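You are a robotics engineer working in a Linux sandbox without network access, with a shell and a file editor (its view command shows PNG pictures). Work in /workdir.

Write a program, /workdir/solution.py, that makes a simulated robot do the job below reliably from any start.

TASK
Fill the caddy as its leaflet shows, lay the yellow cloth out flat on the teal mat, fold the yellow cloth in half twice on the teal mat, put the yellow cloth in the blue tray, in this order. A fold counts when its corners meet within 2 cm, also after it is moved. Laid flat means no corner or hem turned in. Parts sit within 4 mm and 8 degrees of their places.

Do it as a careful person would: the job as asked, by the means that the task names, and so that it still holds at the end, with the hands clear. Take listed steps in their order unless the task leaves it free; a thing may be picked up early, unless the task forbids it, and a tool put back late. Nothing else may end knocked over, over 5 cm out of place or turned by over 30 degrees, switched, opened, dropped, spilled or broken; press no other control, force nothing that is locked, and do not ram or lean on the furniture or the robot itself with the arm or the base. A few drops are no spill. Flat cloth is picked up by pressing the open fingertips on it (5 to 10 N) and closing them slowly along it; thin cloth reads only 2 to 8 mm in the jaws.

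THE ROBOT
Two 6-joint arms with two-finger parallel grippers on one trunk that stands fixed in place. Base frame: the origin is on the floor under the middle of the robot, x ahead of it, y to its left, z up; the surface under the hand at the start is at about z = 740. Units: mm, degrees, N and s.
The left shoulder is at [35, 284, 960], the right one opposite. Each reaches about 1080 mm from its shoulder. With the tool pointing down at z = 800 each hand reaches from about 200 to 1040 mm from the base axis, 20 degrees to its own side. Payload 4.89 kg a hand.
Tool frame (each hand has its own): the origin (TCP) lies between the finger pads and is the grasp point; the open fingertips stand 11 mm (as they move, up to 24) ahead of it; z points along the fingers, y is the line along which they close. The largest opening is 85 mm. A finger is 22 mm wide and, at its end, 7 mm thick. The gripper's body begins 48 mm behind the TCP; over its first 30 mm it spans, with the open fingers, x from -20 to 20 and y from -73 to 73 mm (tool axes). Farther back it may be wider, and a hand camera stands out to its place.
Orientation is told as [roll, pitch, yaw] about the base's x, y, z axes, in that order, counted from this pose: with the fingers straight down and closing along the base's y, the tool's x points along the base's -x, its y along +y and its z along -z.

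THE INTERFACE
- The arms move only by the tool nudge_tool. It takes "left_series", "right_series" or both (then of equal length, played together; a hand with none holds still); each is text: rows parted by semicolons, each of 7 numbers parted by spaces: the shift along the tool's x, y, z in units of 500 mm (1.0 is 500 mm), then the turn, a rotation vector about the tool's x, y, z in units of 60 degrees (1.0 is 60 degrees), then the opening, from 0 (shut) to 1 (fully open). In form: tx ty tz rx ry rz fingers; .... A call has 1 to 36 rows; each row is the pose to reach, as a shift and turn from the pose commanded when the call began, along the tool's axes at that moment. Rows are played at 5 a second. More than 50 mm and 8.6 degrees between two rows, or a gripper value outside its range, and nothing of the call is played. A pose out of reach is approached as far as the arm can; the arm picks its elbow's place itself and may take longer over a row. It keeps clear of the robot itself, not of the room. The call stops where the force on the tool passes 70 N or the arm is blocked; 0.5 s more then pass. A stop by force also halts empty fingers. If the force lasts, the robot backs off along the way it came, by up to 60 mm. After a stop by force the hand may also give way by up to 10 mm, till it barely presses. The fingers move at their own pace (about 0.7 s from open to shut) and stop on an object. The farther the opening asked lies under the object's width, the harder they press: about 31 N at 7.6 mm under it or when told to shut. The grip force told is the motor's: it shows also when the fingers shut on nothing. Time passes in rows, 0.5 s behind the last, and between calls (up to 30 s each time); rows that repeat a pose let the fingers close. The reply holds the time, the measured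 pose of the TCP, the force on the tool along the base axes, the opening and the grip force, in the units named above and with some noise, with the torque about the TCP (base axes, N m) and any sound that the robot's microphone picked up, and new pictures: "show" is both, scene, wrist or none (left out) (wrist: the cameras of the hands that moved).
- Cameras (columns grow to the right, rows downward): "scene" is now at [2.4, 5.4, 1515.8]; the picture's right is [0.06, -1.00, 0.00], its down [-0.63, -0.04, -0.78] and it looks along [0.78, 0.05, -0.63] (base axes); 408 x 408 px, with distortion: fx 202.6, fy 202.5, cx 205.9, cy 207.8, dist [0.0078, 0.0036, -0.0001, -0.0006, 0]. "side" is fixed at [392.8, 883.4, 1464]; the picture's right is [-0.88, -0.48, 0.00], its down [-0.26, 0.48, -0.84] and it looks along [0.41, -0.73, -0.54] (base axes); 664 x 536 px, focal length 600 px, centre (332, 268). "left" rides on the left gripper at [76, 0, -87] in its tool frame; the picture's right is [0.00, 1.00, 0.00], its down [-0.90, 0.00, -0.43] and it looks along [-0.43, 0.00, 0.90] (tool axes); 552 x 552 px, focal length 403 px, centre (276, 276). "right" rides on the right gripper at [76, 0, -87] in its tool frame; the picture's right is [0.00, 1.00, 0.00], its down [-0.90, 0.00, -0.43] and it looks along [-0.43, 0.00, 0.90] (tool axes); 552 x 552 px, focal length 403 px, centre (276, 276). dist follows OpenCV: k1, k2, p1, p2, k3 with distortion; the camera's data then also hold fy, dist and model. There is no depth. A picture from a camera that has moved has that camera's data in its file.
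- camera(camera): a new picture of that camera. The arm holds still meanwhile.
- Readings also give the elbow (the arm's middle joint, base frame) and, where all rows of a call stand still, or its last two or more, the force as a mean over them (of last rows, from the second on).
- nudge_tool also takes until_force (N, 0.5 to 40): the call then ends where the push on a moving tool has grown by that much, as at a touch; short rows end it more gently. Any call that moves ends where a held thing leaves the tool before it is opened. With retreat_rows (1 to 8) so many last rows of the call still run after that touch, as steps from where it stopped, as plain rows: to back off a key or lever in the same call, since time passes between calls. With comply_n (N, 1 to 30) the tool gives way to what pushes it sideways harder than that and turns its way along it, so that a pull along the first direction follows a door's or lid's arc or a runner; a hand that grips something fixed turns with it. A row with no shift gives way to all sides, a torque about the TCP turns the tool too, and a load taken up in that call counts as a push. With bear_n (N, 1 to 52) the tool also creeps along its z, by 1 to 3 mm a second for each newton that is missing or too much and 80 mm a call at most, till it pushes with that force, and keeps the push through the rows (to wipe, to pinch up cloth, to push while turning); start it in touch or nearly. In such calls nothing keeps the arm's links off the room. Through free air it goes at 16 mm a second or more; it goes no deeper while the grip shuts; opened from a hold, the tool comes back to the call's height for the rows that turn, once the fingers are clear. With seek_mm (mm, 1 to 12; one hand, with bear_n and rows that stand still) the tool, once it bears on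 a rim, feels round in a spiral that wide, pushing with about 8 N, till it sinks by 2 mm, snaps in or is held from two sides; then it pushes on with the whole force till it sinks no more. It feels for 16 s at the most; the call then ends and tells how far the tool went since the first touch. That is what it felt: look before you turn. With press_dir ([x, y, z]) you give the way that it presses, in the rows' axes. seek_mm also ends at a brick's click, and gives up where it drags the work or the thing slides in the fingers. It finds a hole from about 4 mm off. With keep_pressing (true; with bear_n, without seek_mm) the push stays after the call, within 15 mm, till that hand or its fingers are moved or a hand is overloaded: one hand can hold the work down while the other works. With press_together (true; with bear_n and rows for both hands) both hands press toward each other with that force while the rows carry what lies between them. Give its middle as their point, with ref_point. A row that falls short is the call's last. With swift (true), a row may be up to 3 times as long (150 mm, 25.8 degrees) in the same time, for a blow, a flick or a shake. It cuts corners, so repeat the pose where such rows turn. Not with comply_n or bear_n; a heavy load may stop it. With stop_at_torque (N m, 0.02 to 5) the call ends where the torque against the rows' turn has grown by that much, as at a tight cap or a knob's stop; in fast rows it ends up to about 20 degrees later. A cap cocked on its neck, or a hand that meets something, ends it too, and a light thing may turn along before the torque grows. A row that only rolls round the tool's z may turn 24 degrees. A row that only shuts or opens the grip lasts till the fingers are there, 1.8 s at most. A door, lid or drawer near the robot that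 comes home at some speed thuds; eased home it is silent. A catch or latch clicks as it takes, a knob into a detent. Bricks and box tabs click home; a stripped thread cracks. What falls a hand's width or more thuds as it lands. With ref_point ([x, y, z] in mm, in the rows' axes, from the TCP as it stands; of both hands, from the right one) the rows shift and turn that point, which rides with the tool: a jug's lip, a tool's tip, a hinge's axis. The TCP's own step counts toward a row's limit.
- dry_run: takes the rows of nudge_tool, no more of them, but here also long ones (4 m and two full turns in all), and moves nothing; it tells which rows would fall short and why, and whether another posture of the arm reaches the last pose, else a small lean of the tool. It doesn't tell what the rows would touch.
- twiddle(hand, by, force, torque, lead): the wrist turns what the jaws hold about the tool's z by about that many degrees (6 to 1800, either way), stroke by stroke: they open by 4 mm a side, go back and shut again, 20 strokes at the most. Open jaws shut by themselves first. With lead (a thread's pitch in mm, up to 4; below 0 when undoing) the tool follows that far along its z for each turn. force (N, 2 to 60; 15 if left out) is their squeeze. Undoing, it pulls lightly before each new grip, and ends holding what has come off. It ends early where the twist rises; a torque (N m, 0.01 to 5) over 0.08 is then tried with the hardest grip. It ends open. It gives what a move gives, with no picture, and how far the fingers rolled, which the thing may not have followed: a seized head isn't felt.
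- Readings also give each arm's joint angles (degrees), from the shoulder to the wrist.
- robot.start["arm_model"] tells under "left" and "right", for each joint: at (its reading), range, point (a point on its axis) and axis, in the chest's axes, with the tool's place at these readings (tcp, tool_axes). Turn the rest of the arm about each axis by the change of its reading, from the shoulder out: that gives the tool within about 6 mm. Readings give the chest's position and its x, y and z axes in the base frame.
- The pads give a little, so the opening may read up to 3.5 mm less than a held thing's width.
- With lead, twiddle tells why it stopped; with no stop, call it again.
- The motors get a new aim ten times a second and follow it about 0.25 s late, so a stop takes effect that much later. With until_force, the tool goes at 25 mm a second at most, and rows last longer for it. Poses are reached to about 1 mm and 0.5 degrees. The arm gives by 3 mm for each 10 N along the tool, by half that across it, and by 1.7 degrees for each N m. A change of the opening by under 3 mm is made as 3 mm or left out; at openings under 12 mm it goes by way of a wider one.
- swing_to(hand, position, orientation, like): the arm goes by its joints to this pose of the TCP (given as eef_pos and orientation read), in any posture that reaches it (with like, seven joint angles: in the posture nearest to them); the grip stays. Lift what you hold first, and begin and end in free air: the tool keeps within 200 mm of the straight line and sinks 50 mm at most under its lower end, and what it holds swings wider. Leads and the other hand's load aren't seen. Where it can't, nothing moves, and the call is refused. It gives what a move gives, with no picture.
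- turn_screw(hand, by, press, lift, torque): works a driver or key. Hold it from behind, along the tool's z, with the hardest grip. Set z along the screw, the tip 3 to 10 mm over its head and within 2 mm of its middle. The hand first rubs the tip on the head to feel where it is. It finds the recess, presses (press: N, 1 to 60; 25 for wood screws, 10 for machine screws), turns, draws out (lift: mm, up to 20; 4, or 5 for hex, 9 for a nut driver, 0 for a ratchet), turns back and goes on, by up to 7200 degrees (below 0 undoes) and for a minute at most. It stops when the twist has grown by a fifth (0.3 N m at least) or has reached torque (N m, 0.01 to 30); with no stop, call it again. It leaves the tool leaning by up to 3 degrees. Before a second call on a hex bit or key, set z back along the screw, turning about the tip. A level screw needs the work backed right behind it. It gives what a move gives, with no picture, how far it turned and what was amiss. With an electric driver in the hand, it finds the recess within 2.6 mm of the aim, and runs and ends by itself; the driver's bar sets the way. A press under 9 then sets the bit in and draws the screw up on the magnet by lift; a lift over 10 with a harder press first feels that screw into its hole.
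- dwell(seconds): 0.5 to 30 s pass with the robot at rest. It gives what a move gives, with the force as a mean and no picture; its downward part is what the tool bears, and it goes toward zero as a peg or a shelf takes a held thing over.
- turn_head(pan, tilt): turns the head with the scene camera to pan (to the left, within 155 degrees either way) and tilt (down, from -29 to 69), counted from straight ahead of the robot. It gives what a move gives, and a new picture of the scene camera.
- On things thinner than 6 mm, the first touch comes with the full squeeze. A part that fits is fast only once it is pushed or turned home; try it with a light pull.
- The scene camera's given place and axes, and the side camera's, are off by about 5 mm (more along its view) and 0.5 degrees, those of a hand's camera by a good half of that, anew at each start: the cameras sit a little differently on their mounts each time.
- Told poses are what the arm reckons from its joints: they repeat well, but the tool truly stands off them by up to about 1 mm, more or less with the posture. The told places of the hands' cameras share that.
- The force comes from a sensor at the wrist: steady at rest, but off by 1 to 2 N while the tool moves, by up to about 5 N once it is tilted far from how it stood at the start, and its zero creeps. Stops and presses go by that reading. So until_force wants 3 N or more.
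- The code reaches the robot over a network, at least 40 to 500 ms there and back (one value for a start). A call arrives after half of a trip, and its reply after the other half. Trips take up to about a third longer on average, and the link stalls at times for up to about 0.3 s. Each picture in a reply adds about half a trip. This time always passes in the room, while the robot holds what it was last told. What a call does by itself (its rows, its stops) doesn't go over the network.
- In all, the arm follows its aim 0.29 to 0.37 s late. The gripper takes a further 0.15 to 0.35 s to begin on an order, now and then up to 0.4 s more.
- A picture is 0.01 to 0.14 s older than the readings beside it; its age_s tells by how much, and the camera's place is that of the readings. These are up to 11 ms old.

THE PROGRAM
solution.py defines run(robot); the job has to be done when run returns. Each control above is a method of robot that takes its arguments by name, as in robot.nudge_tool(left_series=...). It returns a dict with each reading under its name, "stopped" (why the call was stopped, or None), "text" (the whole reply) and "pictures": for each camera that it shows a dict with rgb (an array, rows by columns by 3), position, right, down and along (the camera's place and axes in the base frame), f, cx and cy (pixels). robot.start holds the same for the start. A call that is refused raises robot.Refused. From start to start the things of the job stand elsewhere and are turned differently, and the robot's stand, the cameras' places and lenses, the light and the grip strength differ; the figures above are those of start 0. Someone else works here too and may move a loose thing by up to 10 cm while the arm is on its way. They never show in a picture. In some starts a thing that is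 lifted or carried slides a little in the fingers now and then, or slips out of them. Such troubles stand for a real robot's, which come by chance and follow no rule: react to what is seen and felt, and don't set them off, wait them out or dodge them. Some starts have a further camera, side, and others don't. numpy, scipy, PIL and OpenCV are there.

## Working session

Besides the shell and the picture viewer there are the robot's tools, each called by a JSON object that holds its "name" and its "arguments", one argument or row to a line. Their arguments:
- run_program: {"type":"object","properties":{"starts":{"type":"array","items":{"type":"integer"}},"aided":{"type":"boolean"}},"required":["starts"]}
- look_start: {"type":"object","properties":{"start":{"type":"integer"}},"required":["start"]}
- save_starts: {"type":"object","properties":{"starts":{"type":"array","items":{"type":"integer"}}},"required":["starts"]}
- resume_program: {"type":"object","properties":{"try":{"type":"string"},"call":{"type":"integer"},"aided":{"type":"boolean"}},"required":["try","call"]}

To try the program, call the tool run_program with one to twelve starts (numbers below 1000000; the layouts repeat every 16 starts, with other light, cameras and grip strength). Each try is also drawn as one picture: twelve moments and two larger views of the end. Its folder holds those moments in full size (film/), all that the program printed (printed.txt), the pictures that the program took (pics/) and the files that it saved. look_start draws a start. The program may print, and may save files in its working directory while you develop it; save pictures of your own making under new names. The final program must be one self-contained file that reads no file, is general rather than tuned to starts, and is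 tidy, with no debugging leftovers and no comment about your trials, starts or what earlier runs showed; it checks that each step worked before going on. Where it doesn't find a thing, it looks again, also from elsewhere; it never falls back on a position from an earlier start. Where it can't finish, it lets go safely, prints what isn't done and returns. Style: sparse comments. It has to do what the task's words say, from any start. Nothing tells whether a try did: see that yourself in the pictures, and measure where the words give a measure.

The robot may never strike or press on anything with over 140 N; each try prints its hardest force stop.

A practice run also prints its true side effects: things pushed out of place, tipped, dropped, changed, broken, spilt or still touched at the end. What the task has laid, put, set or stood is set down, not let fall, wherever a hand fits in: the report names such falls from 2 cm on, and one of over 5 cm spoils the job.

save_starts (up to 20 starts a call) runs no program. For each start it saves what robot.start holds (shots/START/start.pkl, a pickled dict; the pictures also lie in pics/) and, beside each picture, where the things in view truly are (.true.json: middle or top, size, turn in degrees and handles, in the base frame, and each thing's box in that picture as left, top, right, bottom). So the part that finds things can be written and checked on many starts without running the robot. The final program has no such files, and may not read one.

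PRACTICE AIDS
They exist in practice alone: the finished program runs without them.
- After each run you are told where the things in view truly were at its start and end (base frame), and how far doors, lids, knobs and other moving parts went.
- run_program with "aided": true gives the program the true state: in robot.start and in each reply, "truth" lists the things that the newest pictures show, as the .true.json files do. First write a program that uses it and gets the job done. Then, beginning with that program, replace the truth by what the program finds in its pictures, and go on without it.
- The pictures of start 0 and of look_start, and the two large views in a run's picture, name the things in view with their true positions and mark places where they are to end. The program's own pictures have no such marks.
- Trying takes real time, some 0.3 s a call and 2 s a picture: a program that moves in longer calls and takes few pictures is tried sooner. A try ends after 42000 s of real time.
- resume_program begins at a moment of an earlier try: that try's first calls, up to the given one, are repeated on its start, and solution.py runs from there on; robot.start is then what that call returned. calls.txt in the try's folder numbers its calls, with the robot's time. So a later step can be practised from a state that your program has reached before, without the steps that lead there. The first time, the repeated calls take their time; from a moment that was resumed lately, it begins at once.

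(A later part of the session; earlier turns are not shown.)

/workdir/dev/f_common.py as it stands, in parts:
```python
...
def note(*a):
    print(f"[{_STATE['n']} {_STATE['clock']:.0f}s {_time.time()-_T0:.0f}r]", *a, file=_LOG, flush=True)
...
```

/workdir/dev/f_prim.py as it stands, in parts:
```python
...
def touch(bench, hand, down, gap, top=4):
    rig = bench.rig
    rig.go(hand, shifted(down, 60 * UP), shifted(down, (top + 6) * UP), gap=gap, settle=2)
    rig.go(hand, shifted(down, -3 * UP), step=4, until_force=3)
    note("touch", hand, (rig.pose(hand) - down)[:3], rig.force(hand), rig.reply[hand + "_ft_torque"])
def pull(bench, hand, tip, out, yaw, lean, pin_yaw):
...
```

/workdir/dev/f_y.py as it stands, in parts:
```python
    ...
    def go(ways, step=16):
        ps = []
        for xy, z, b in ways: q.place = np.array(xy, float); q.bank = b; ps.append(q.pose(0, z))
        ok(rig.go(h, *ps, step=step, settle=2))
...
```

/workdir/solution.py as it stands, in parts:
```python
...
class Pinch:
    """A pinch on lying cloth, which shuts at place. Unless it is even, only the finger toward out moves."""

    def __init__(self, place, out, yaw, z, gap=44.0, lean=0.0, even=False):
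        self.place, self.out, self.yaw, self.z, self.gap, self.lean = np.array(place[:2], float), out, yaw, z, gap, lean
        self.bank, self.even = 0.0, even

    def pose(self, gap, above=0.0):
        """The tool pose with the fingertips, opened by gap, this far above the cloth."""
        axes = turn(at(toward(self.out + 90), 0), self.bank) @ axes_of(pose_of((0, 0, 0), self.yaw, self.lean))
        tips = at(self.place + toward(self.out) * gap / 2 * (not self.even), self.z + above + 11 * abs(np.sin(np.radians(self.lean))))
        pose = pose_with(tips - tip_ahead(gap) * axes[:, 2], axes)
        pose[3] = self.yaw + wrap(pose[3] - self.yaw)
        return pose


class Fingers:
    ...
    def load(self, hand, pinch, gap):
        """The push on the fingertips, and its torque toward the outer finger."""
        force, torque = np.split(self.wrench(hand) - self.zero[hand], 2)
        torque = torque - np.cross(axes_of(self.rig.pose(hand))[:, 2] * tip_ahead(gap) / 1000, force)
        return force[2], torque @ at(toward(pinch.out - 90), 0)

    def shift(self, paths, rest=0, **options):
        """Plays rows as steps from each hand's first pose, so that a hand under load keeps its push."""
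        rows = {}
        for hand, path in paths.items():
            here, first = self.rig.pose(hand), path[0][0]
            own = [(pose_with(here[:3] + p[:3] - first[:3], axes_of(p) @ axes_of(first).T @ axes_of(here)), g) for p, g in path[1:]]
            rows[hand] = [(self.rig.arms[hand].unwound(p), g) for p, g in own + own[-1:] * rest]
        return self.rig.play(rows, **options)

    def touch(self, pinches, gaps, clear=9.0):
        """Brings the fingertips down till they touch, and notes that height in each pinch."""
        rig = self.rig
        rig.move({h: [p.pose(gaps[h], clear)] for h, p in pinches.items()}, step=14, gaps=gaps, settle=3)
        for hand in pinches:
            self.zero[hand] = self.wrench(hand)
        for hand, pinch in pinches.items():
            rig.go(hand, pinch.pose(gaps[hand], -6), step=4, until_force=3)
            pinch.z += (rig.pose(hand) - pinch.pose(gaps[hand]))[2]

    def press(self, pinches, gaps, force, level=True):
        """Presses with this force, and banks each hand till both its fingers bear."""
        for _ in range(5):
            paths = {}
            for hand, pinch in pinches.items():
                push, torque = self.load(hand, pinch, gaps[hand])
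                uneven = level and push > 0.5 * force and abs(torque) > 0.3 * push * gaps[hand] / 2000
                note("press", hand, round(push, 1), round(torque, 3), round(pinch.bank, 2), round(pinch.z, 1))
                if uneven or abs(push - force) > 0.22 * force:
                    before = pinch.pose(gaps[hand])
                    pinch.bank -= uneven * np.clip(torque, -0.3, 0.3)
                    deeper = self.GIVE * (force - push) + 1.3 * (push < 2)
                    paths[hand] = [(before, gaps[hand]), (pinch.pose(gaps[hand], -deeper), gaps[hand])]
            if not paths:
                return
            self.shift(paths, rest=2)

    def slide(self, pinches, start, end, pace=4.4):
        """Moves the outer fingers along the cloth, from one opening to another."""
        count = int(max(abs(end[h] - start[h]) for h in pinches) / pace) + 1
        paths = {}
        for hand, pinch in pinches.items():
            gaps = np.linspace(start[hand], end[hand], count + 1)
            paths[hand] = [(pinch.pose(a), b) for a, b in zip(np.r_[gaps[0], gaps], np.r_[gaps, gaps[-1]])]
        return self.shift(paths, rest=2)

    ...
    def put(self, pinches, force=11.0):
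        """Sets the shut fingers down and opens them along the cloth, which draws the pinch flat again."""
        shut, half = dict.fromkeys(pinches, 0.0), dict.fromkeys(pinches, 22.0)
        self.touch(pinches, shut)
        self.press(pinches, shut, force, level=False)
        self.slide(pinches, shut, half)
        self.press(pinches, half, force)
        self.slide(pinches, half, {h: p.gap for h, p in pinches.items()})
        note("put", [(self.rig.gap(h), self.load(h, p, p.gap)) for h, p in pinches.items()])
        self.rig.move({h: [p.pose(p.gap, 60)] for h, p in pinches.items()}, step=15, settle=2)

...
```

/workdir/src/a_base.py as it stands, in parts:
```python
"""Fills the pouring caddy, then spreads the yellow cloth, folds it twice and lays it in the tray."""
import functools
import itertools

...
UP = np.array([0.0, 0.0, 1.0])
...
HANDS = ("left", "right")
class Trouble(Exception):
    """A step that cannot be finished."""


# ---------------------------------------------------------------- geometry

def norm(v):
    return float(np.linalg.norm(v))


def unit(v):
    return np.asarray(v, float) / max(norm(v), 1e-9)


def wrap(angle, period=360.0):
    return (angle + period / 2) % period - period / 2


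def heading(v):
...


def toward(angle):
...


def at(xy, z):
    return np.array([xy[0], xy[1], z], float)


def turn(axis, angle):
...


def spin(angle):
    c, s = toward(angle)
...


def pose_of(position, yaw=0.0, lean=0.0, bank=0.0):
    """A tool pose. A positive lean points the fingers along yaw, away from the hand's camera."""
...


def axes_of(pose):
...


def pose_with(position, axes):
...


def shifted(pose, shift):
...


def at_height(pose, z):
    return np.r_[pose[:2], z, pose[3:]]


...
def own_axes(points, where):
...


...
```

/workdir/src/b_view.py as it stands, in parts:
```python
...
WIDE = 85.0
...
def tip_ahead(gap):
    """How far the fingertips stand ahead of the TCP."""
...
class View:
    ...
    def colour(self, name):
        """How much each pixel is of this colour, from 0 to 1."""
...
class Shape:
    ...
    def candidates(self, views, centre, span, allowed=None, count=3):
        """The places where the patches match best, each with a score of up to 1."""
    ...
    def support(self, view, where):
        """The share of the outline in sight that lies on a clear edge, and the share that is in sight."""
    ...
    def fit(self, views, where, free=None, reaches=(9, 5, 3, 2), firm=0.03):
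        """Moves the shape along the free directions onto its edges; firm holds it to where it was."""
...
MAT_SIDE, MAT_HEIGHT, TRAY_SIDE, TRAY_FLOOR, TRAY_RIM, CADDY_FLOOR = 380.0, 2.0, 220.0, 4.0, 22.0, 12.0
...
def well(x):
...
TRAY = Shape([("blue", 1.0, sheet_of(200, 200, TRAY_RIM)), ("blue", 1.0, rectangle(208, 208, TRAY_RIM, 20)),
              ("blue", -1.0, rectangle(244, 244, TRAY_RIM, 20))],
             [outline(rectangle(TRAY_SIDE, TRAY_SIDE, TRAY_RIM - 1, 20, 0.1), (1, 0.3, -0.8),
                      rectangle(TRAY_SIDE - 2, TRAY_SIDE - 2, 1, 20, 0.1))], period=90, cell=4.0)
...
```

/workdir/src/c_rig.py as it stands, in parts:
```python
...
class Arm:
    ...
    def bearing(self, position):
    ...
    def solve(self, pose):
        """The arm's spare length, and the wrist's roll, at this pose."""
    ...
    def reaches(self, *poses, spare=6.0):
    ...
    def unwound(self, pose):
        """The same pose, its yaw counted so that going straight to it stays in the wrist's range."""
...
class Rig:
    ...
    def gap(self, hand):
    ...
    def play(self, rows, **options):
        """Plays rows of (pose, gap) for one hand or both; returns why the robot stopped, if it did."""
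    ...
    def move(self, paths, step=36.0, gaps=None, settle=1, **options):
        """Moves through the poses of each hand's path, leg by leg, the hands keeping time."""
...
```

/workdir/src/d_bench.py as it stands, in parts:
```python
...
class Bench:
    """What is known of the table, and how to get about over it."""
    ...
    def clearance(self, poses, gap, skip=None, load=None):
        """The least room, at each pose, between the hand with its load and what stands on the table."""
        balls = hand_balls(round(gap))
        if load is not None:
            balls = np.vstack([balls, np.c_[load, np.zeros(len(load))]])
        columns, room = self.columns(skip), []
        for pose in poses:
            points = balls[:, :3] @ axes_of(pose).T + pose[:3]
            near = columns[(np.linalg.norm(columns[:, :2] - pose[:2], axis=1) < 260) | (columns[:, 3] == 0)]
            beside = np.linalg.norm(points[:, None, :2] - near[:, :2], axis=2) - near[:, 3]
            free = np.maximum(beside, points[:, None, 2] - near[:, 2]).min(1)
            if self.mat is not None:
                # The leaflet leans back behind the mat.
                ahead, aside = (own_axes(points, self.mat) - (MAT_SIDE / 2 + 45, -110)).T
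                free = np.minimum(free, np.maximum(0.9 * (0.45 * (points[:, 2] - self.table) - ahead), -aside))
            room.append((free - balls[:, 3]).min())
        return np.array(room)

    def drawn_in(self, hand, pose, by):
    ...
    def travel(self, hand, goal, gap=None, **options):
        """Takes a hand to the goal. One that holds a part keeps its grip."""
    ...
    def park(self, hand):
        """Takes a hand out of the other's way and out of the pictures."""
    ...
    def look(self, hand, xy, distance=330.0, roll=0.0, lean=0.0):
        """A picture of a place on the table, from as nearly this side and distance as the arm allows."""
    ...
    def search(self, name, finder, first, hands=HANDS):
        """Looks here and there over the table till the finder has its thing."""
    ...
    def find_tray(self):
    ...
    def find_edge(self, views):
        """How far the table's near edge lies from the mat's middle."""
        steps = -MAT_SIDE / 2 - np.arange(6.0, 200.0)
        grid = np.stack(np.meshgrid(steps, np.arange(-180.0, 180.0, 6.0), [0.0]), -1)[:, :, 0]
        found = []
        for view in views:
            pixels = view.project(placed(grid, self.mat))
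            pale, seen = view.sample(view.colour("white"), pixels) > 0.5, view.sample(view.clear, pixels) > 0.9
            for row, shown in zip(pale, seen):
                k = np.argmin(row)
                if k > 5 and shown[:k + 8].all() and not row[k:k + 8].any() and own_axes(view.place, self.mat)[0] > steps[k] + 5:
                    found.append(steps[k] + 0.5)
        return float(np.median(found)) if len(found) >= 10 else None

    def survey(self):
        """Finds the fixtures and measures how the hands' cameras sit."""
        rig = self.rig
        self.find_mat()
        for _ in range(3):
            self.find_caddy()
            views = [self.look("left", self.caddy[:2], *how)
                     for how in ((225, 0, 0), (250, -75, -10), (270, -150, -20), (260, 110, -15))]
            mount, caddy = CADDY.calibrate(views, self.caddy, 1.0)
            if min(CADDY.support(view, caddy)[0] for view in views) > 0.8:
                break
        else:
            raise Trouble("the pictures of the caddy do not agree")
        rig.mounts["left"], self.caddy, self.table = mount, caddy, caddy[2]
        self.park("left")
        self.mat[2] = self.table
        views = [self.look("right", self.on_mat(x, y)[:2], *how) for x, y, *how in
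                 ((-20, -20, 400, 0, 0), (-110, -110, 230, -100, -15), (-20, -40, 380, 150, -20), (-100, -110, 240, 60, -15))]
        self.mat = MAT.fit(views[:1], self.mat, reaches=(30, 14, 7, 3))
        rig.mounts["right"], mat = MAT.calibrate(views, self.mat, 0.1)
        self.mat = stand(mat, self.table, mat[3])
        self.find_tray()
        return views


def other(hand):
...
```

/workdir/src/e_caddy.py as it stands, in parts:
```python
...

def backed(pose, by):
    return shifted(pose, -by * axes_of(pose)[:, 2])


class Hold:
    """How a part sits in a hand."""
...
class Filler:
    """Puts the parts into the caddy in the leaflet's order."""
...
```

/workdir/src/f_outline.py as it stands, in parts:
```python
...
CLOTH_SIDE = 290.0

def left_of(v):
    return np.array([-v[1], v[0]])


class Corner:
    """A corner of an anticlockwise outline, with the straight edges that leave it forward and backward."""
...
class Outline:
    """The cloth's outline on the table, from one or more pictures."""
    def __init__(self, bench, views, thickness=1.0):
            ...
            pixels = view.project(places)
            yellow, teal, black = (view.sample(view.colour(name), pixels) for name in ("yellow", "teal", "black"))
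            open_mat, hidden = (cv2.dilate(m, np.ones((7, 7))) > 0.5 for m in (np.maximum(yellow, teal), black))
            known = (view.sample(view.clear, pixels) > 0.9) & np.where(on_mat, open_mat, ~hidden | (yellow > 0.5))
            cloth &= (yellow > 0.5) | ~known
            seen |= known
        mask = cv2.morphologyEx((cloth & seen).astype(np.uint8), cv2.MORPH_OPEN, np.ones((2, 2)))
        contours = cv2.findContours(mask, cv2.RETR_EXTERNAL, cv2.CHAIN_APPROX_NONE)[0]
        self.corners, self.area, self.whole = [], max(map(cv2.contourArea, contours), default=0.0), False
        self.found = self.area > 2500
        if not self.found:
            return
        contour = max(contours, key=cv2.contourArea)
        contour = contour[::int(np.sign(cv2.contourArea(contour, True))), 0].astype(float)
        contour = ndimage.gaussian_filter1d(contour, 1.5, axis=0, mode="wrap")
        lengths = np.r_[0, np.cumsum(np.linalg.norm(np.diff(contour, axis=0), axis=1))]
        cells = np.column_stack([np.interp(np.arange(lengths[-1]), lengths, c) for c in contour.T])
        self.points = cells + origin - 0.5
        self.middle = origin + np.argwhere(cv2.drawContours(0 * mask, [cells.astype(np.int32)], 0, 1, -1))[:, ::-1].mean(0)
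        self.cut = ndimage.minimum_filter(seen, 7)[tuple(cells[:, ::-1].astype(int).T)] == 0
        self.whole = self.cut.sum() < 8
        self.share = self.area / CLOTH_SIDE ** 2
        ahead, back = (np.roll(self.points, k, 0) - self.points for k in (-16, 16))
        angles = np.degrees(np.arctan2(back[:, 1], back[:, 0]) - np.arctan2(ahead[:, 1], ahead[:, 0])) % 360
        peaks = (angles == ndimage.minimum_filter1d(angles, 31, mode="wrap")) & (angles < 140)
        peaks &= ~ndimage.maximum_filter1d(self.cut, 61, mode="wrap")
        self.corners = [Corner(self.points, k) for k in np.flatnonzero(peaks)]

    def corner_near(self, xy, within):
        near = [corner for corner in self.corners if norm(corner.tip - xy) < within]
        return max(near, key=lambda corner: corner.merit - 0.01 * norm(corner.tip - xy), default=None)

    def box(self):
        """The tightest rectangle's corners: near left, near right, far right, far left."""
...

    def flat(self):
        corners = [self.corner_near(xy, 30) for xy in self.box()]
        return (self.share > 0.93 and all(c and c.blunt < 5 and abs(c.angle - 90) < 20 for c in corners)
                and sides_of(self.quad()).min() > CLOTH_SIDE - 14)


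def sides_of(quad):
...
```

View /workdir/out/m.png

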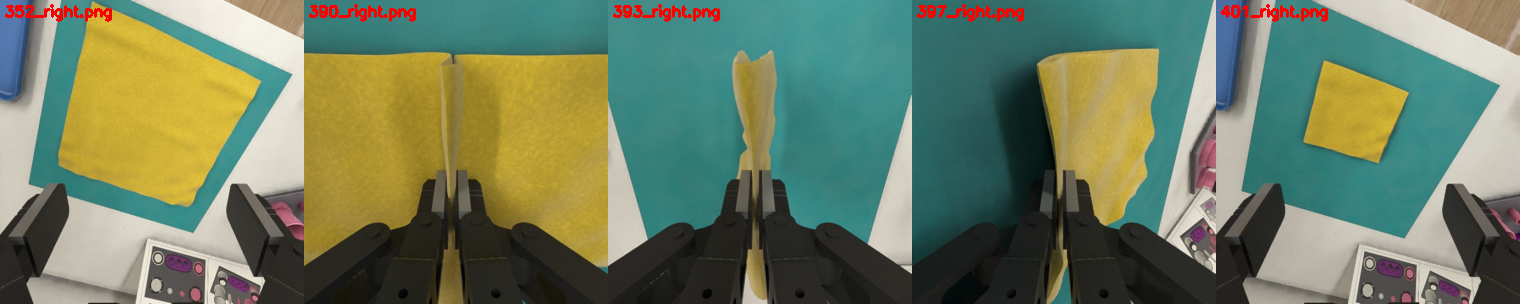

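```bash
cd /workdir && python3 - <<'E'
import re
def sub(f,a,b):
    s=open(f).read(); assert s.count(a)==1,(f,a,s.count(a)); open(f,'w').write(s.replace(a,b))
sub('src/a_base.py','import functools\n','import copy\nimport functools\n')
sub('src/a_base.py','''    """A step that cannot be finished."""
''','''    """A step that cannot be finished."""


class Setback(Exception):
    """A step on the cloth that went wrong and can be begun again."""
''')
sub('src/a_base.py','''def at(xy, z):''','''def left_of(v):
    return np.array([-v[1], v[0]])


def at(xy, z):''')
sub('src/a_base.py','''def at_height(pose, z):''','''def backed(pose, by):
    return shifted(pose, -by * axes_of(pose)[:, 2])


def at_height(pose, z):''')
sub('src/e_caddy.py','''def backed(pose, by):
    return shifted(pose, -by * axes_of(pose)[:, 2])


''','')
sub('src/f_outline.py','''def left_of(v):
    return np.array([-v[1], v[0]])


''','')
sub('src/f_outline.py','''        self.middle = origin + np.argwhere(cv2.drawContours(0 * mask, [cells.astype(np.int32)], 0, 1, -1))[:, ::-1].mean(0)
''','''        inside = cv2.drawContours(0 * mask, [cells.astype(np.int32)], 0, 1, -1)
        self.origin, self.depths = origin, cv2.distanceTransform(inside, cv2.DIST_L2, 5)
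        self.middle = origin + np.argwhere(inside)[:, ::-1].mean(0)
''')
sub('src/f_outline.py','self.cut, 61, mode','self.cut, 45, mode')
sub('src/f_outline.py','''    def corner_near(''','''    def depth(self, xy):
        """How far these places lie inside the outline."""
        return ndimage.map_coordinates(self.depths, (xy - self.origin).T[::-1], order=0).T

    def corner_near(''')
sub('src/f_outline.py','''        self.corners, self.area, self.whole = [], max(map(cv2.contourArea, contours), default=0.0), False
        self.found = self.area > 2500
''','''        self.share = max(map(cv2.contourArea, contours), default=0.0) / CLOTH_SIDE ** 2
        self.corners, self.found = [], self.share > 0.03
''')
sub('src/f_outline.py','''        self.share = self.area / CLOTH_SIDE ** 2
''','')
sub('src/d_bench.py','''            room.append((free - balls[:, 3]).min())
''','''            free = np.minimum(free, np.where(balls[:, 3] > 0, points[:, 2] - self.table, np.inf))
            room.append((free - balls[:, 3]).min())
''')
sub('src/d_bench.py','''        self.find_tray()
        return views''','''        self.edge = self.find_edge(views)
        self.find_tray()
        return views''')
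sub('src/d_bench.py','''        return float(np.median(found)) if len(found) >= 10 else None
''','''        return float(np.median(found)) if len(found) >= 10 else None
''')
sub('src/d_bench.py','''        self.edge = self.find_edge(views)
''','''        self.edge = self.find_edge(views)
        if self.edge is None:
            self.edge = self.search("table's edge", lambda view, _: self.find_edge([view]), self.on_mat(-MAT_SIDE / 2, 0)[:2])
''')
E
cat > src/g_pinch.py <<'E'

# ---------------------------------------------------------------- pinching and carrying cloth

class Pinch:
    """A pinch on lying cloth, which shuts at place. Unless it is even, only the finger toward out moves."""

    def __init__(self, place, out, z, gap=44.0, even=False):
        self.place, self.out, self.z, self.gap, self.even = np.array(place[:2], float), out, z, gap, even
        self.yaw, self.lean, self.bank = out + 90, 0.0, 0.0

    def but(self, **changes):
        changed = copy.copy(self)
        vars(changed).update(changes)
        return changed

    def pose(self, gap, above=0.0):
        """The tool pose with the fingertips, opened by gap, this far above the cloth. A bank points them away from out."""
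        axes = turn(at(toward(self.out + 90), 0), self.bank) @ axes_of(pose_of((0, 0, 0), self.yaw, self.lean))
        tips = at(self.place + toward(self.out) * gap / 2 * (not self.even),
                  self.z + above + 11 * abs(np.sin(np.radians(self.lean))))
        pose = pose_with(tips - tip_ahead(gap) * axes[:, 2], axes)
        pose[3] = self.yaw + wrap(pose[3] - self.yaw)
        return pose


def aimed(pinches, middle, out):
    """The same pinches, moved and turned together to this middle and direction."""
    before = np.mean([pinch.place for pinch in pinches.values()], 0)
    by = wrap(out - next(iter(pinches.values())).out)
    return {hand: pinch.but(place=middle[:2] + spin(by)[:2, :2] @ (pinch.place - before), out=out, yaw=pinch.yaw + by)
            for hand, pinch in pinches.items()}


class Fingers:
    """Takes up cloth that lies flat, carries it, and puts it down flat."""

    GIVE = 0.3

    def __init__(self, bench):
        self.bench, self.rig = bench, bench.rig
        self.zero = {}

    # -- planning

    def orient(self, hand, pinch, end=None):
        """Gives the pinch the best side for the camera and the best lean, also for the (place, out) of its end."""
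        arm, best = self.rig.arms[hand], (np.inf, pinch.yaw, 0.0)
        for lean in (0, 8, -8, 16, -16, 24, -24, 31, -31, 37, -37, 42, -42):
            for side in (90, -90) if abs(lean) / 7 < best[0] else ():
                tried = [pinch.but(place=place, out=out, yaw=out + side, lean=lean)
                         for place, out in [(pinch.place, pinch.out)] + [end] * bool(end)]
                poses = [p.pose(gap, above) for p in tried for gap, above in ((p.gap, 12), (0, 0))]
                if arm.reaches(*poses, spare=9):
                    room = self.bench.clearance(poses[::2], pinch.gap).min() - 12
                    inward = max(0.0, toward(pinch.out + side)[1] * np.sign(arm.base[1]))
                    cost = abs(lean) / 7 + abs(arm.solve(poses[0])[1]) / 120 + max(0, 14 - room) / 3 + 1.5 * inward
                    if room > -6 and cost < best[0]:
                        best = (cost, pinch.out + side, lean)
        cost, pinch.yaw, pinch.lean = best
        return cost

    def in_reach(self, hand, pose):
        """The pose, tipped outward about the shut fingertips as far as the arm needs."""
        arm, tips = self.rig.arms[hand], backed(pose, -tip_ahead(0))[:3]
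        for tilt in range(0, 63, 3):
            axes = turn(at(toward(arm.bearing(tips) - 90), 0), tilt) @ axes_of(pose)
            tipped = backed(pose_with(tips, axes), tip_ahead(0))
            if arm.solve(tipped)[0] >= 12 or axes[2, 2] > -0.55:
                break
        return tipped

    def hover(self, pinches, back):
        """Brings each hand over its pinch, and returns what their cameras see."""
        for hand in sorted(pinches, reverse=True):
            pose = backed(pinches[hand].pose(pinches[hand].gap), back)
            while self.rig.arms[hand].solve(pose)[0] < 12:
                pose = self.bench.drawn_in(hand, pose, 8)
            self.check(self.bench.travel(hand, pose, WIDE, settle=2))
        return {hand: self.rig.view(hand) for hand in pinches}

    # -- on the table

    @staticmethod
    def check(stopped):
        if stopped:
            raise Setback(stopped)

    def wrench(self, hand):
        return np.r_[self.rig.force(hand), self.rig.reply[hand + "_ft_torque"]]

    def load(self, hand, pinch, gap):
        """The push on the fingertips, and its torque toward the outer finger."""
        force, torque = np.split(self.wrench(hand) - self.zero[hand], 2)
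        torque = torque - np.cross(axes_of(self.rig.pose(hand))[:, 2] * tip_ahead(gap) / 1000, force)
        return force[2], torque @ at(toward(pinch.out - 90), 0)

    def shift(self, paths, rest=2):
        """Plays rows as steps from each hand's first pose, so that a hand under load keeps its push."""
        rows = {}
        for hand, path in paths.items():
            here, first = self.rig.pose(hand), path[0][0]
            own = [(pose_with(here[:3] + p[:3] - first[:3], axes_of(p) @ axes_of(first).T @ axes_of(here)), g)
                   for p, g in path[1:]]
            rows[hand] = [(self.rig.arms[hand].unwound(p), g) for p, g in own + own[-1:] * rest]
        self.rig.play(rows)

    def touch(self, pinches, gaps, clear=9.0):
        """Brings the fingertips down till they touch, and notes that height in each pinch."""
        rig = self.rig
        ways = {h: [self.in_reach(h, p.pose(gaps[h], clear + 25))] * bool(gaps[h]) + [p.pose(gaps[h], clear)]
                for h, p in pinches.items()}
        self.check(rig.move(ways, step=18, gaps=gaps, settle=3))
        for hand, pinch in pinches.items():
            if norm((rig.pose(hand) - pinch.pose(gaps[hand], clear))[:3]) > 6:
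                raise Setback(f"the {hand} hand does not get to the cloth")
            self.zero[hand] = self.wrench(hand)
        for hand, pinch in pinches.items():
            rig.go(hand, pinch.pose(gaps[hand], -8), step=4, until_force=3)
            pinch.z += (rig.pose(hand) - pinch.pose(gaps[hand]))[2]

    def press(self, pinches, gaps, force, level=True):
        """Presses with this force, and banks each hand till both its fingers bear."""
        for _ in range(5):
            paths = {}
            for hand, pinch in pinches.items():
                push, torque = self.load(hand, pinch, gaps[hand])
                uneven = level and push > 0.5 * force and abs(torque) > 0.3 * push * gaps[hand] / 2000
                note("press", hand, round(push, 1), round(torque, 3), round(pinch.bank, 2), round(pinch.z, 1))
                if uneven or abs(push - force) > 0.22 * force:
                    before = pinch.pose(gaps[hand])
                    pinch.bank -= uneven * np.clip(torque, -0.3, 0.3)
                    deeper = self.GIVE * (force - push) + 1.3 * (push < 2)
                    paths[hand] = [(before, gaps[hand]), (pinch.pose(gaps[hand], -deeper), gaps[hand])]
            if not paths:
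                return
            self.shift(paths)

    def slide(self, pinches, start, end, pace=4.4):
        """Moves the outer fingers along the cloth, from one opening to another."""
        count = int(max(abs(end[h] - start[h]) for h in pinches) / pace) + 1
        paths = {}
        for hand, pinch in pinches.items():
            gaps = np.linspace(start[hand], end[hand], count + 1)
            paths[hand] = [(pinch.pose(a), b) for a, b in zip(np.r_[gaps[0], gaps], np.r_[gaps, gaps[-1]])]
        self.shift(paths)

    def take(self, pinches, clear=9.0, force=9.0):
        """Pinches the cloth up; tells whether each of the hands holds it."""
        gaps = {h: p.gap for h, p in pinches.items()}
        self.touch(pinches, gaps, clear)
        self.press(pinches, gaps, force)
        self.slide(pinches, gaps, dict.fromkeys(pinches, 0.0))
        note("closed", [(self.rig.gap(h), self.load(h, p, 0)[0]) for h, p in pinches.items()])
        self.shift({h: [(p.pose(0, z), 0) for z in (0, 1, 2, 3, 3.5)] for h, p in pinches.items()})
        note("@@taken", [(h, p.place, p.out, p.yaw, p.lean, p.z, self.rig.gap(h)) for h, p in pinches.items()])
        return all(map(self.holds, pinches))

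    def holds(self, hand):
        return self.rig.gaps[hand] == 0 and self.rig.gap(hand) > 1.1

    def put(self, pinches, force=11.0):
        """Sets the shut fingers down and opens them along the cloth, which draws the pinch flat again."""
        shut, half = dict.fromkeys(pinches, 0.0), dict.fromkeys(pinches, 22.0)
        self.touch(pinches, shut)
        self.press(pinches, shut, force, level=False)
        self.slide(pinches, shut, half)
        self.press(pinches, half, force)
        self.slide(pinches, half, {h: p.gap for h, p in pinches.items()})
        self.rise(*pinches)

    def rise(self, *hands):
        self.rig.move({h: [self.in_reach(h, shifted(self.rig.pose(h), z * UP)) for z in (15, 70)] for h in hands}, step=18)

    def let_go(self, *hands):
        """Opens a little and draws the fingers out along their length."""
        rig = self.rig
        rig.grip({h: rig.gap(h) + 16 for h in hands}, rows=1)
        rig.move({h: [backed(rig.pose(h), 35)] for h in hands}, step=10, settle=0)
        self.rise(*hands)

    # -- in the air

    def sweep(self, pinches, *stations, step=16, settle=2):
        """Carries the cloth through stations: how far toward out from the pinches, how high, and how banked."""
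        self.check(self.rig.move({
            hand: [self.in_reach(hand, pinch.but(place=pinch.place + along * toward(pinch.out), bank=bank).pose(0, above))
                   for along, above, bank in stations] for hand, pinch in pinches.items()}, step=step, settle=settle))
        note("@@swept", stations[-1], [(self.rig.gap(h), self.rig.pose(h)) for h in pinches])
        if not all(map(self.holds, pinches)):
            raise Setback("the cloth has slipped from the fingers")

    def stretch(self, pinches, station, most):
        """Parts the hands, to this distance at the most; tells whether the hem between them came taut."""
        left, right = pinches["left"], pinches["right"]
        apart = unit(left.place - right.place)

        def pull():
            return (self.rig.force("right") - self.rig.force("left"))[:2] @ apart / 2

        def part(by):
            left.place, right.place = left.place + by / 2 * apart, right.place - by / 2 * apart
            self.sweep(pinches, station, settle=3)

        slack = pull()
        while pull() - slack < 0.8:
            room = most - norm(left.place - right.place)
            note("stretch", round(most - room), round(pull() - slack, 2))
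            if room < 3:
                return False
            part(min(room, 9))
        note("taut", norm(left.place - right.place), pull() - slack)
        part(-4)
        return True
E
cat > src/h_cloth.py <<'E'

# ---------------------------------------------------------------- spreading, folding and putting away the cloth

class Spreader:
    """Lays the cloth out flat on the mat, from however it lies."""

    GAP, FLAP, INSET = 44.0, 11.0, 24.0

    def __init__(self, bench):
        self.bench, self.rig, self.fingers = bench, bench.rig, Fingers(bench)
        self.aside = -np.clip(0.15 * bench.mat[1], -30, 30)
        self.top = bench.table + MAT_HEIGHT + 1
        self.xy = bench.on_mat(140, -320)[:2]
        self.drags = 0

    def place(self, x, y=0.0):
        """A place on the mat, counted from the middle of the work, where both arms reach well."""
        return self.bench.on_mat(x, self.aside + y)[:2]

    def see(self, thickness=1.0):
        """The cloth's whole outline, seen from two sides or more."""
        bench, arm, views = self.bench, self.rig.arms["right"], []

        def sighted(view, _):
            outline = Outline(bench, [view], thickness)
            return outline.middle if outline.found else None

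        bench.park("left")
        for yaw in (0, 90, -50, 140, 30):
            views.append(bench.look("right", self.xy, 410, roll=yaw - arm.bearing(self.xy)))
            outline = Outline(bench, views, thickness)
            if not outline.found:
                self.xy, views = bench.search("yellow cloth", sighted, self.xy), []
                bench.park("left")
            elif outline.whole and len(views) > 1:
                break
            else:
                self.xy = outline.middle if outline.whole else (outline.middle + outline.points[outline.cut].mean(0)) / 2
        if not outline.found:
            raise Setback("the cloth is out of sight")
        self.xy = outline.middle
        note("@see", len(views), round(outline.share, 2), outline.quad().round(), [(c.tip.round(), round(c.angle), round(c.blunt), round(c.merit, 2)) for c in outline.corners], show=outline)
        return outline

    def run(self):
        """Returns the outline of the flat cloth."""
        lays = 0
        for _ in range(16):
            outline = self.see()
            on_mat = np.abs(own_axes(outline.points, self.bench.mat)).max() < MAT_SIDE / 2 + 4
            if on_mat and outline.flat(lenience=lays // 2):
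                return outline
            try:
                corners = self.best_hem(outline)
                if corners is not None:
                    lays += 1
                    self.lay_by_hem(*corners)
                else:
                    self.open_out(outline)
            except Setback as setback:
                note("@@SETBACK", setback)
                self.set_down()
        raise Trouble("the cloth will not lie flat")

    def set_down(self):
        """Lays on the mat whatever the hands still hold, and frees them."""
        rig, fingers = self.rig, self.fingers
        for hand in HANDS:
            if not fingers.holds(hand) or rig.pose(hand)[2] < self.top + 50:
                fingers.let_go(hand)
                self.bench.park(hand)
        holding = [hand for hand in HANDS if fingers.holds(hand)]
        if holding:
            span = min(100.0, norm(rig.pose("left")[:2] - rig.pose("right")[:2]) / 2)
            pinches = {h: Pinch(self.place(-20, span * np.sign(rig.arms[h].base[1])), 180, self.top) for h in holding}
            ways = {h: [fingers.in_reach(h, p.but(yaw=rig.pose(h)[3]).pose(0, z))
                        for z in (rig.pose(h)[2] - self.top, 12)] for h, p in pinches.items()}
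            rig.move(ways, step=18)
            fingers.let_go(*holding)
            self.xy = self.place(-20)

    # -- from a heap

    def corner_pinch(self, hand, outline, corner):
        """The best pinch near this corner that has both fingers on the cloth, with its cost."""
        steps = np.arange(-70.0, 71.0, 2.0)
        spots = corner.tip + np.stack(np.meshgrid(steps, steps), -1).reshape(-1, 2)
        best = (np.inf, None)
        for out in corner.out + np.arange(-60, 61, 15):
            ahead, aside = toward(out), toward(out + 90)
            feet = [a * ahead + b * aside for a in (7, -self.GAP - 7) for b in (-11, 11)]
            good = spots[np.min([outline.depth(spots + foot) for foot in feet], 0) > 4]
            if len(good):
                off = np.linalg.norm(good - self.GAP / 2 * ahead - corner.tip, axis=1)
                pinch = Pinch(good[np.argmin(off)] - self.GAP * ahead, out, self.top, self.GAP)
                if off.min() < 75 and off.min() / 8 < best[0]:
                    best = min(best, (self.fingers.orient(hand, pinch) + off.min() / 8, pinch), key=lambda pair: pair[0])
        return best

    def take_corner(self, hand, outline, corners, bias=lambda corner: 0.0):
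        """Pinches the most promising of these corners; returns the pinch, or None if there is none to take."""
        fingers = self.fingers
        rated = [(*self.corner_pinch(hand, outline, c), c) for c in corners if c.merit > 0.2]
        note("corners", hand, [(c.tip.round(), round(c.merit, 2), round(cost, 1), p and p.lean) for cost, p, c in rated])
        cost, pinch, corner = min(rated, key=lambda r: r[0] - 14 * r[2].merit + bias(r[2]), default=(np.inf, None, None))
        if not np.isfinite(cost):
            return None
        outline = Outline(self.bench, fingers.hover({hand: pinch}, 150).values())
        corner = outline.corner_near(corner.tip, 22)
        note("@hover", corner and (corner.tip, corner.merit), show=outline)
        cost, pinch = self.corner_pinch(hand, outline, corner) if corner else (np.inf, None)
        if np.isfinite(cost) and fingers.take({hand: pinch}, clear=14):
            return pinch
        fingers.let_go(hand)
        return None

    def take_anywhere(self, outline):
        """Pinches the cloth where an arm reaches it best; returns the hand and the pinch."""
        spots = outline.origin + np.argwhere(outline.depths > min(36, outline.depths.max() - 4))[:, ::-1]
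        rated = []
        for hand, arm in self.rig.arms.items():
            xy = spots[np.argmin(np.linalg.norm(spots - arm.base[:2], axis=1))]
            pinch = Pinch(xy, arm.bearing(xy) + 90, self.top, 60.0, even=True)
            rated.append((self.fingers.orient(hand, pinch) + 3 * (hand == "left"), hand, pinch))
        cost, hand, pinch = min(rated)
        if not np.isfinite(cost):
            raise Trouble("the cloth is out of reach")
        self.bench.park(other(hand))
        self.fingers.hover({hand: pinch}, 150)
        if not self.fingers.take({hand: pinch}, clear=50):
            raise Setback("the fingers shut on nothing")
        return hand, pinch

    def drag(self, hand, pinch):
        """Hangs the cloth from this pinch and trails it over the mat, which brings other corners out."""
        bench, arm = self.bench, self.rig.arms[hand]
        side = np.sign(arm.base[1])
        start = min(160.0, 230 + side * bench.mat[1])
        self.drags += 1
        end = Pinch(bench.on_mat(-105, side * (350 - start)), bench.mat[3] + 90 * side, self.top)
        end.yaw = -side * (10, 100, 55, -25)[self.drags % 4]
        away = unit(self.place(-60) - pinch.place)
        self.fingers.sweep({hand: pinch.but(out=heading(away))}, (5, 40, 0), (40, 200, 0), (70, 400, 0), step=24, settle=0)
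        self.fingers.sweep({hand: end}, (-350, 400, 25), (-350, 372, 25), step=26, settle=3)
        self.fingers.sweep({hand: end}, (0, 70, 30), step=20)
        self.xy = end.place - 170 * toward(end.out)
        return end

    def open_out(self, outline):
        """Gets two neighbouring corners into the hands and lays the cloth out roughly by them."""
        bench, fingers = self.bench, self.fingers
        held = self.take_corner("right", outline, outline.corners)
        if held is None:
            hand, held = self.take_anywhere(self.see())
            fingers.sweep({hand: self.drag(hand, held)}, (15, 10, 20))
            fingers.let_go(hand)
            return
        for _ in range(3):
            held = self.drag("right", held)
            xy = held.place - 235 * toward(held.out)
            views = [bench.look("left", xy, 320, roll=yaw - self.rig.arms["left"].bearing(xy)) for yaw in (-30, -100)]
            outline = Outline(bench, views)
            note("@dragged", held.place, [(c.tip.round(), round(norm(c.tip - held.place)), round(c.angle), round(c.blunt), round(c.merit, 2)) for c in outline.corners], show=outline)
            second = self.take_corner("left", outline, [c for c in outline.corners if 180 < norm(c.tip - held.place) < 280])
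            if second is not None:
                self.lay_roughly(held, second)
                return
            bench.park("left")
        fingers.sweep({"right": held}, (15, 10, 20))
        fingers.let_go("right")

    def lay_roughly(self, right, left):
        """Hangs the cloth between the hands and trails it away from the robot."""
        fingers, ahead = self.fingers, self.bench.mat[3]
        out, span = heading(left.place - right.place) - 90, min(norm(left.place - right.place) - 15, 190)
        middle = (left.place + right.place) / 2
        pinches = {h: p.but(place=middle + s * span / 2 * toward(out + 90), out=out, lean=0.0, z=self.top)
                   for h, p, s in (("left", left, 1), ("right", right, -1))}
        fingers.sweep({"left": left}, (-10, 60, 0), settle=0)
        fingers.sweep(pinches, (0, 150, 0), step=20, settle=0)
        pinches = aimed(pinches, self.place(70), ahead)
        for pinch, side in zip(pinches.values(), (-1, 1)):
            pinch.yaw = ahead + side * np.clip(wrap(side * (pinch.yaw - ahead) - 60) + 60, -10, 130)
        fingers.sweep(pinches, (-270, 290, 0), step=22, settle=4)
        fingers.stretch(pinches, (-270, 290, 0), 280)
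        fingers.sweep(pinches, (-270, 272, 0), (-200, 209, 0), (-55, 64, -8), (0, 7, -8), step=18)
        self.rig.grip(dict.fromkeys(HANDS, 56), rows=1)
        fingers.rise(*HANDS)
        self.xy = self.place(-30)

    # -- from nearly flat

    def hem_pinches(self, left, right, near):
        """Pinches across the hem between these corners, where they are to end, and what they cost."""
        along = unit(left - right)
        out, ahead = heading(along) + (90 if near else -90), self.bench.mat[3] + 180 * near
        pinches = {hand: Pinch(tip - (self.GAP + self.FLAP) * toward(out) - side * self.INSET * along, out, self.top, self.GAP)
                   for hand, tip, side in zip(HANDS, (left, right), (1, -1))}
        end = self.place(-120 if near else 62)
        ends = aimed(pinches, end, ahead)
        cost = sum(self.fingers.orient(h, p, (ends[h].place, ahead)) for h, p in pinches.items())
        return pinches, end, cost + (np.inf if abs(wrap(out - ahead)) > 50 else 0)

    def best_hem(self, outline):
        """The corners of the near or the far hem, whichever are the better to lay the cloth by."""
        best = (np.inf, None)
        for a, b in itertools.permutations(outline.corners if outline.share > 0.55 else (), 2):
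            span, inside = norm(a.tip - b.tip), (outline.middle - a.tip) @ left_of(unit(b.tip - a.tip))
            if a.tip[1] > b.tip[1] and 200 < span < 310 and abs(inside) > 75 and min(a.merit, b.merit) > 0.25:
                cost = self.hem_pinches(a.tip, b.tip, inside > 0)[2] / 12 - a.merit - b.merit + (CLOTH_SIDE - span) / 40
                note("hem", a.tip, b.tip, round(cost, 2))
                best = min(best, (cost, (a.tip, b.tip, inside > 0)), key=lambda pair: pair[0])
        return best[1]

    def lay_by_hem(self, left, right, near):
        """Hangs the cloth by two corners and lays it down from the other hem on."""
        fingers = self.fingers
        views = fingers.hover(self.hem_pinches(left, right, near)[0], 140)
        corners = [Outline(self.bench, [views[hand]]).corner_near(tip, 20) for hand, tip in zip(HANDS, (left, right))]
        note("@hover", [c and (c.tip, c.merit) for c in corners])
        if not all(corners):
            raise Setback("the cloth is not where it was")
        pinches, end, cost = self.hem_pinches(corners[0].tip, corners[1].tip, near)
        if not np.isfinite(cost) or not fingers.take(pinches, clear=12):
            raise Setback("the corners were not taken")
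        fingers.sweep(pinches, (-20, 30, 0), settle=0)
        pinches = {h: p.but(z=self.top) for h, p in aimed(pinches, end, self.bench.mat[3] + 180 * near).items()}
        hang = CLOTH_SIDE - self.GAP - self.FLAP - 3
        fingers.sweep(pinches, (-70, 90, 0), (-150, 200, 8), (-170, hang + 45, 12), step=25, settle=4)
        fingers.stretch(pinches, (-170, hang + 45, 12), CLOTH_SIDE - 2 * self.INSET)
        fingers.sweep(pinches, (-262, hang + 45, 22), (-265, hang + 14, 22), step=25, settle=4)
        fingers.sweep(pinches, (-210, hang - 20, 12), (-100, 110, -10), (0, 14, -28), settle=1)
        fingers.sweep(pinches, (0, 6, -28), (0, 4, 0), step=4, settle=1)
        fingers.put(pinches)
        self.xy = self.place(-30)


class Folder:
    """Folds the flat cloth by lifting it along each crease, and puts it in the tray."""

    def __init__(self, bench):
        self.bench, self.rig, self.spreader = bench, bench.rig, Spreader(bench)
        self.fingers, self.top = self.spreader.fingers, self.spreader.top

    def run(self):
        for _ in range(4):
            flat = self.spreader.run()
            try:
                self.put_away(self.fold_again(self.fold(flat)))
                return
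            except Setback as setback:
                note("@@SETBACK", setback)
                self.spreader.set_down()
        raise Trouble("the cloth is not folded and in the tray")

    def folded(self, thickness, length, width):
        """The outline, if it is an oblong of about this size."""
        outline = self.spreader.see(thickness)
        sides = sides_of(outline.box())[:2]
        note("@folded", sides, outline.share * CLOTH_SIDE ** 2 / sides.prod())
        if np.abs(sides - (length, width)).max() > 25:
            raise Setback("the fold is not even")
        return outline

    def crease_pinches(self, quad):
        left, right = (quad[0] + quad[3]) / 2, (quad[1] + quad[2]) / 2
        along = unit(left - right)
        pinches = {hand: Pinch(xy - side * 24 * along, heading(along) + 90, self.top, even=True)
                   for hand, xy, side in zip(HANDS, (left, right), (1, -1))}
        if not all(np.isfinite(self.fingers.orient(h, p)) for h, p in pinches.items()):
            raise Setback("the crease is out of reach")
        return pinches

    def fold(self, outline):
        fingers, quad = self.fingers, outline.quad()
        views = fingers.hover(self.crease_pinches(quad), 190)
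        for hand, own in (("left", (0, 3)), ("right", (1, 2))):
            outline = Outline(self.bench, [views[hand]])
            for k in own:
                corner = outline.corner_near(quad[k], 12)
                if corner is None:
                    raise Setback("the cloth is not where it was")
                quad[k] = corner.tip
        note("@FLAT", quad)
        pinches = self.crease_pinches(quad)
        if not fingers.take(pinches):
            raise Setback("the crease was not taken")
        hang = (CLOTH_SIDE - 44) / 2
        fingers.sweep(pinches, (0, 60, 0), (0, hang + 45, 0))
        pinches = aimed(pinches, self.spreader.place(-140), self.bench.mat[3] + 180)
        fingers.sweep(pinches, (-215, hang + 45, 15), (-215, hang + 18, 15), (-115, hang - 22, 25), (0, 8, 45))
        fingers.let_go(*HANDS)
        self.spreader.xy = self.spreader.place(-80)
        return self.folded(3, CLOTH_SIDE, CLOTH_SIDE / 2)

    def fold_again(self, outline):
        bench, fingers = self.bench, self.fingers

        def across(box):
            pinch = Pinch(box.mean(0), heading(box[1] + box[2] - box[0] - box[3]), self.top + 2, 60.0, even=True)
            fingers.orient("right", pinch)
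            return {"right": pinch}

        seen = Outline(bench, fingers.hover(across(outline.box()), 200).values(), 3)
        if not seen.found or norm(seen.middle - outline.middle) > 12:
            raise Setback("the cloth is not where it was")
        note("@centre", outline.box().mean(0), seen.box().mean(0), seen.middle, seen.whole)
        pinches = across(seen.box() if seen.whole else outline.box())
        if not fingers.take(pinches):
            raise Setback("the crease was not taken")
        hang = (CLOTH_SIDE - 60) / 2
        fingers.sweep(pinches, (0, 60, 0), (0, hang + 55, 0))
        end = bench.on_mat(-95, -70 - 0.3 * max(bench.mat[1], 0))
        pinches = aimed(pinches, end, bench.mat[3] - 90)
        fingers.sweep(pinches, (-225, hang + 55, 15), (-225, hang + 28, 15), (-115, hang - 15, 25), (0, 9, 45))
        fingers.let_go("right")
        self.spreader.xy = end[:2] + 45 * toward(bench.mat[3] + 90)
        return self.folded(6, CLOTH_SIDE / 2, CLOTH_SIDE / 2)

    def slide_to_edge(self, outline):
        """Slides the cloth till a strip of it stands over the table's edge; returns where it crosses the edge."""
        bench, rig, fingers = self.bench, self.rig, self.fingers
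        depth = np.ptp(own_axes(outline.points, bench.mat)[:, 0])
        for _ in range(4):
            own = own_axes(outline.points, bench.mat)
            near, y = own[:, 0].max() - depth, (own[:, 1].min() + own[:, 1].max()) / 2
            note("@slide", near - bench.edge, y)
            if near < bench.edge - 19:
                return bench.on_mat(bench.edge, y)[:2]
            pinch = Pinch(bench.on_mat(max(near + 38, bench.edge + 16), y), bench.mat[3] - 90, self.top + 5, 72.0, even=True)
            fingers.orient("right", pinch)
            seen = Outline(bench, fingers.hover({"right": pinch}, 170).values(), 6)
            if seen.found and norm(seen.middle - outline.middle) < 10:
                fingers.touch({"right": pinch}, {"right": pinch.gap})
                fingers.press({"right": pinch}, {"right": pinch.gap}, 5)
                here = rig.pose("right")
                rig.go("right", here, shifted(here, at((bench.edge - 27 - near) * toward(bench.mat[3]), 0)), step=6, bear_n=5)
                fingers.rise("right")
                seen = Outline(bench, [bench.look("right", bench.on_mat(bench.edge + 70, y), 300)], 6)
            outline = seen if seen.found else self.spreader.see(6)
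        raise Setback("the cloth does not slide")

    def put_away(self, outline):
        """Takes all the layers by their faces at the table's edge, and lays them in the tray."""
        bench, rig, fingers = self.bench, self.rig, self.fingers
        ahead = bench.mat[3]
        pinch = Pinch(self.slide_to_edge(outline) - 9 * toward(ahead), ahead + 180, bench.table + 2, 36.0, even=True)
        pinch.yaw = ahead + 90
        grip = pinch.but(bank=62).pose(0)
        fingers.check(rig.go("right", shifted(backed(grip, 70), 70 * UP), backed(grip, 50), gap=pinch.gap, settle=2))
        fingers.check(rig.go("right", grip, step=8, settle=2, until_force=8))
        rig.grip({"right": 0}, rows=6)
        rig.grip({"right": 0}, rows=2)
        note("@@gripped", rig.gap("right"))
        hang = CLOTH_SIDE / 2 - 20
        fingers.sweep({"right": pinch}, (-14, 30, 55), (-69, 110, 30), (-99, hang + 60, 10))
        for _ in range(4):
            out = ahead + 180 + wrap(bench.tray[3] - ahead, 90)
            pinches = aimed({"right": pinch.but(z=bench.table + TRAY_FLOOR)}, bench.tray[:2] + 45 * toward(out), out)
            fingers.sweep(pinches, (-150, hang + 70, 10), step=26, settle=3)
            if self.tray_stands():
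                break
        fingers.sweep(pinches, (-195, hang + 60, 15), (-170, hang + 22, 15), (-95, hang - 20, 20), (0, 10, 38))
        fingers.let_go("right")
        self.spreader.xy = bench.tray[:2]
        outline = self.folded(9, CLOTH_SIDE / 2, CLOTH_SIDE / 2)
        if np.abs(own_axes(outline.points, bench.tray)).max() > TRAY_SIDE / 2 + 4:
            raise Setback("the cloth is not in the tray")

    def tray_stands(self):
        """Looks past the hanging cloth at the tray, notes where it is, and tells whether it has stayed."""
        bench, view = self.bench, self.rig.view("right")
        view.clear *= cv2.dilate(view.colour("yellow"), np.ones((13, 13))) < 0.3
        was = bench.tray
        fits = [TRAY.fit([view], where, reaches=(14, 7, 4, 2))
                for where, _ in TRAY.candidates([view], was[:3], 130)]
        best = max(fits, key=lambda where: np.prod(TRAY.support(view, where)))
        note("@tray", best - was, TRAY.support(view, best))
        if TRAY.support(view, best)[0] > 0.6:
            bench.tray = best
        return norm(bench.tray[:2] - was[:2]) < 8
E
cat > src/i_run.py <<'E'


def run(robot):
    bench = Bench(robot)
    Filler(bench).run(bench.survey())
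    Folder(bench).run()
    bench.park("right")
E
python3 - <<'E'
def sub(f,a,b):
    s=open(f).read(); assert s.count(a)==1,(f,a,s.count(a)); open(f,'w').write(s.replace(a,b))
sub('/workdir/src/f_outline.py','''    def flat(self):
        corners = [self.corner_near(xy, 30) for xy in self.box()]
        return (self.share > 0.93 and all(c and c.blunt < 5 and abs(c.angle - 90) < 20 for c in corners)
                and sides_of(self.quad()).min() > CLOTH_SIDE - 14)
''','''    def flat(self, lenience=0):
        corners = [self.corner_near(xy, 30) for xy in self.box()]
        return (self.share > 0.95 - 0.01 * lenience and sides_of(self.quad()).min() > CLOTH_SIDE - 14 - 3 * lenience
                and all(c and c.blunt < 5 + lenience and abs(c.angle - 90) < 22 + 3 * lenience for c in corners))
''')
E
grep -n "def run" -B2 -A12 dev/f_common.py | head -5; cat runs/018_start5/log.txt | head -3 | cut -c1-300
```

```text
[22 53s 49r] {'left': array([-0.21,  0.04, -0.26, -0.41,  0.53,  1.07]), 'right': array([ -0.24,  -0.19,   0.04,  -0.34,  -1.98, -10.47])} [819.17  99.77 741.24   0.     0.     0.  ] [893.68 521.15 741.24 104.09   0.     0.  ] None
[25 61s 56r] bring purple mould left True 0 350 104 [754.3 160.1 743.2 350.1]
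[27 64s 59r] seen [-0.2 -0.2  0.   0.4]
```

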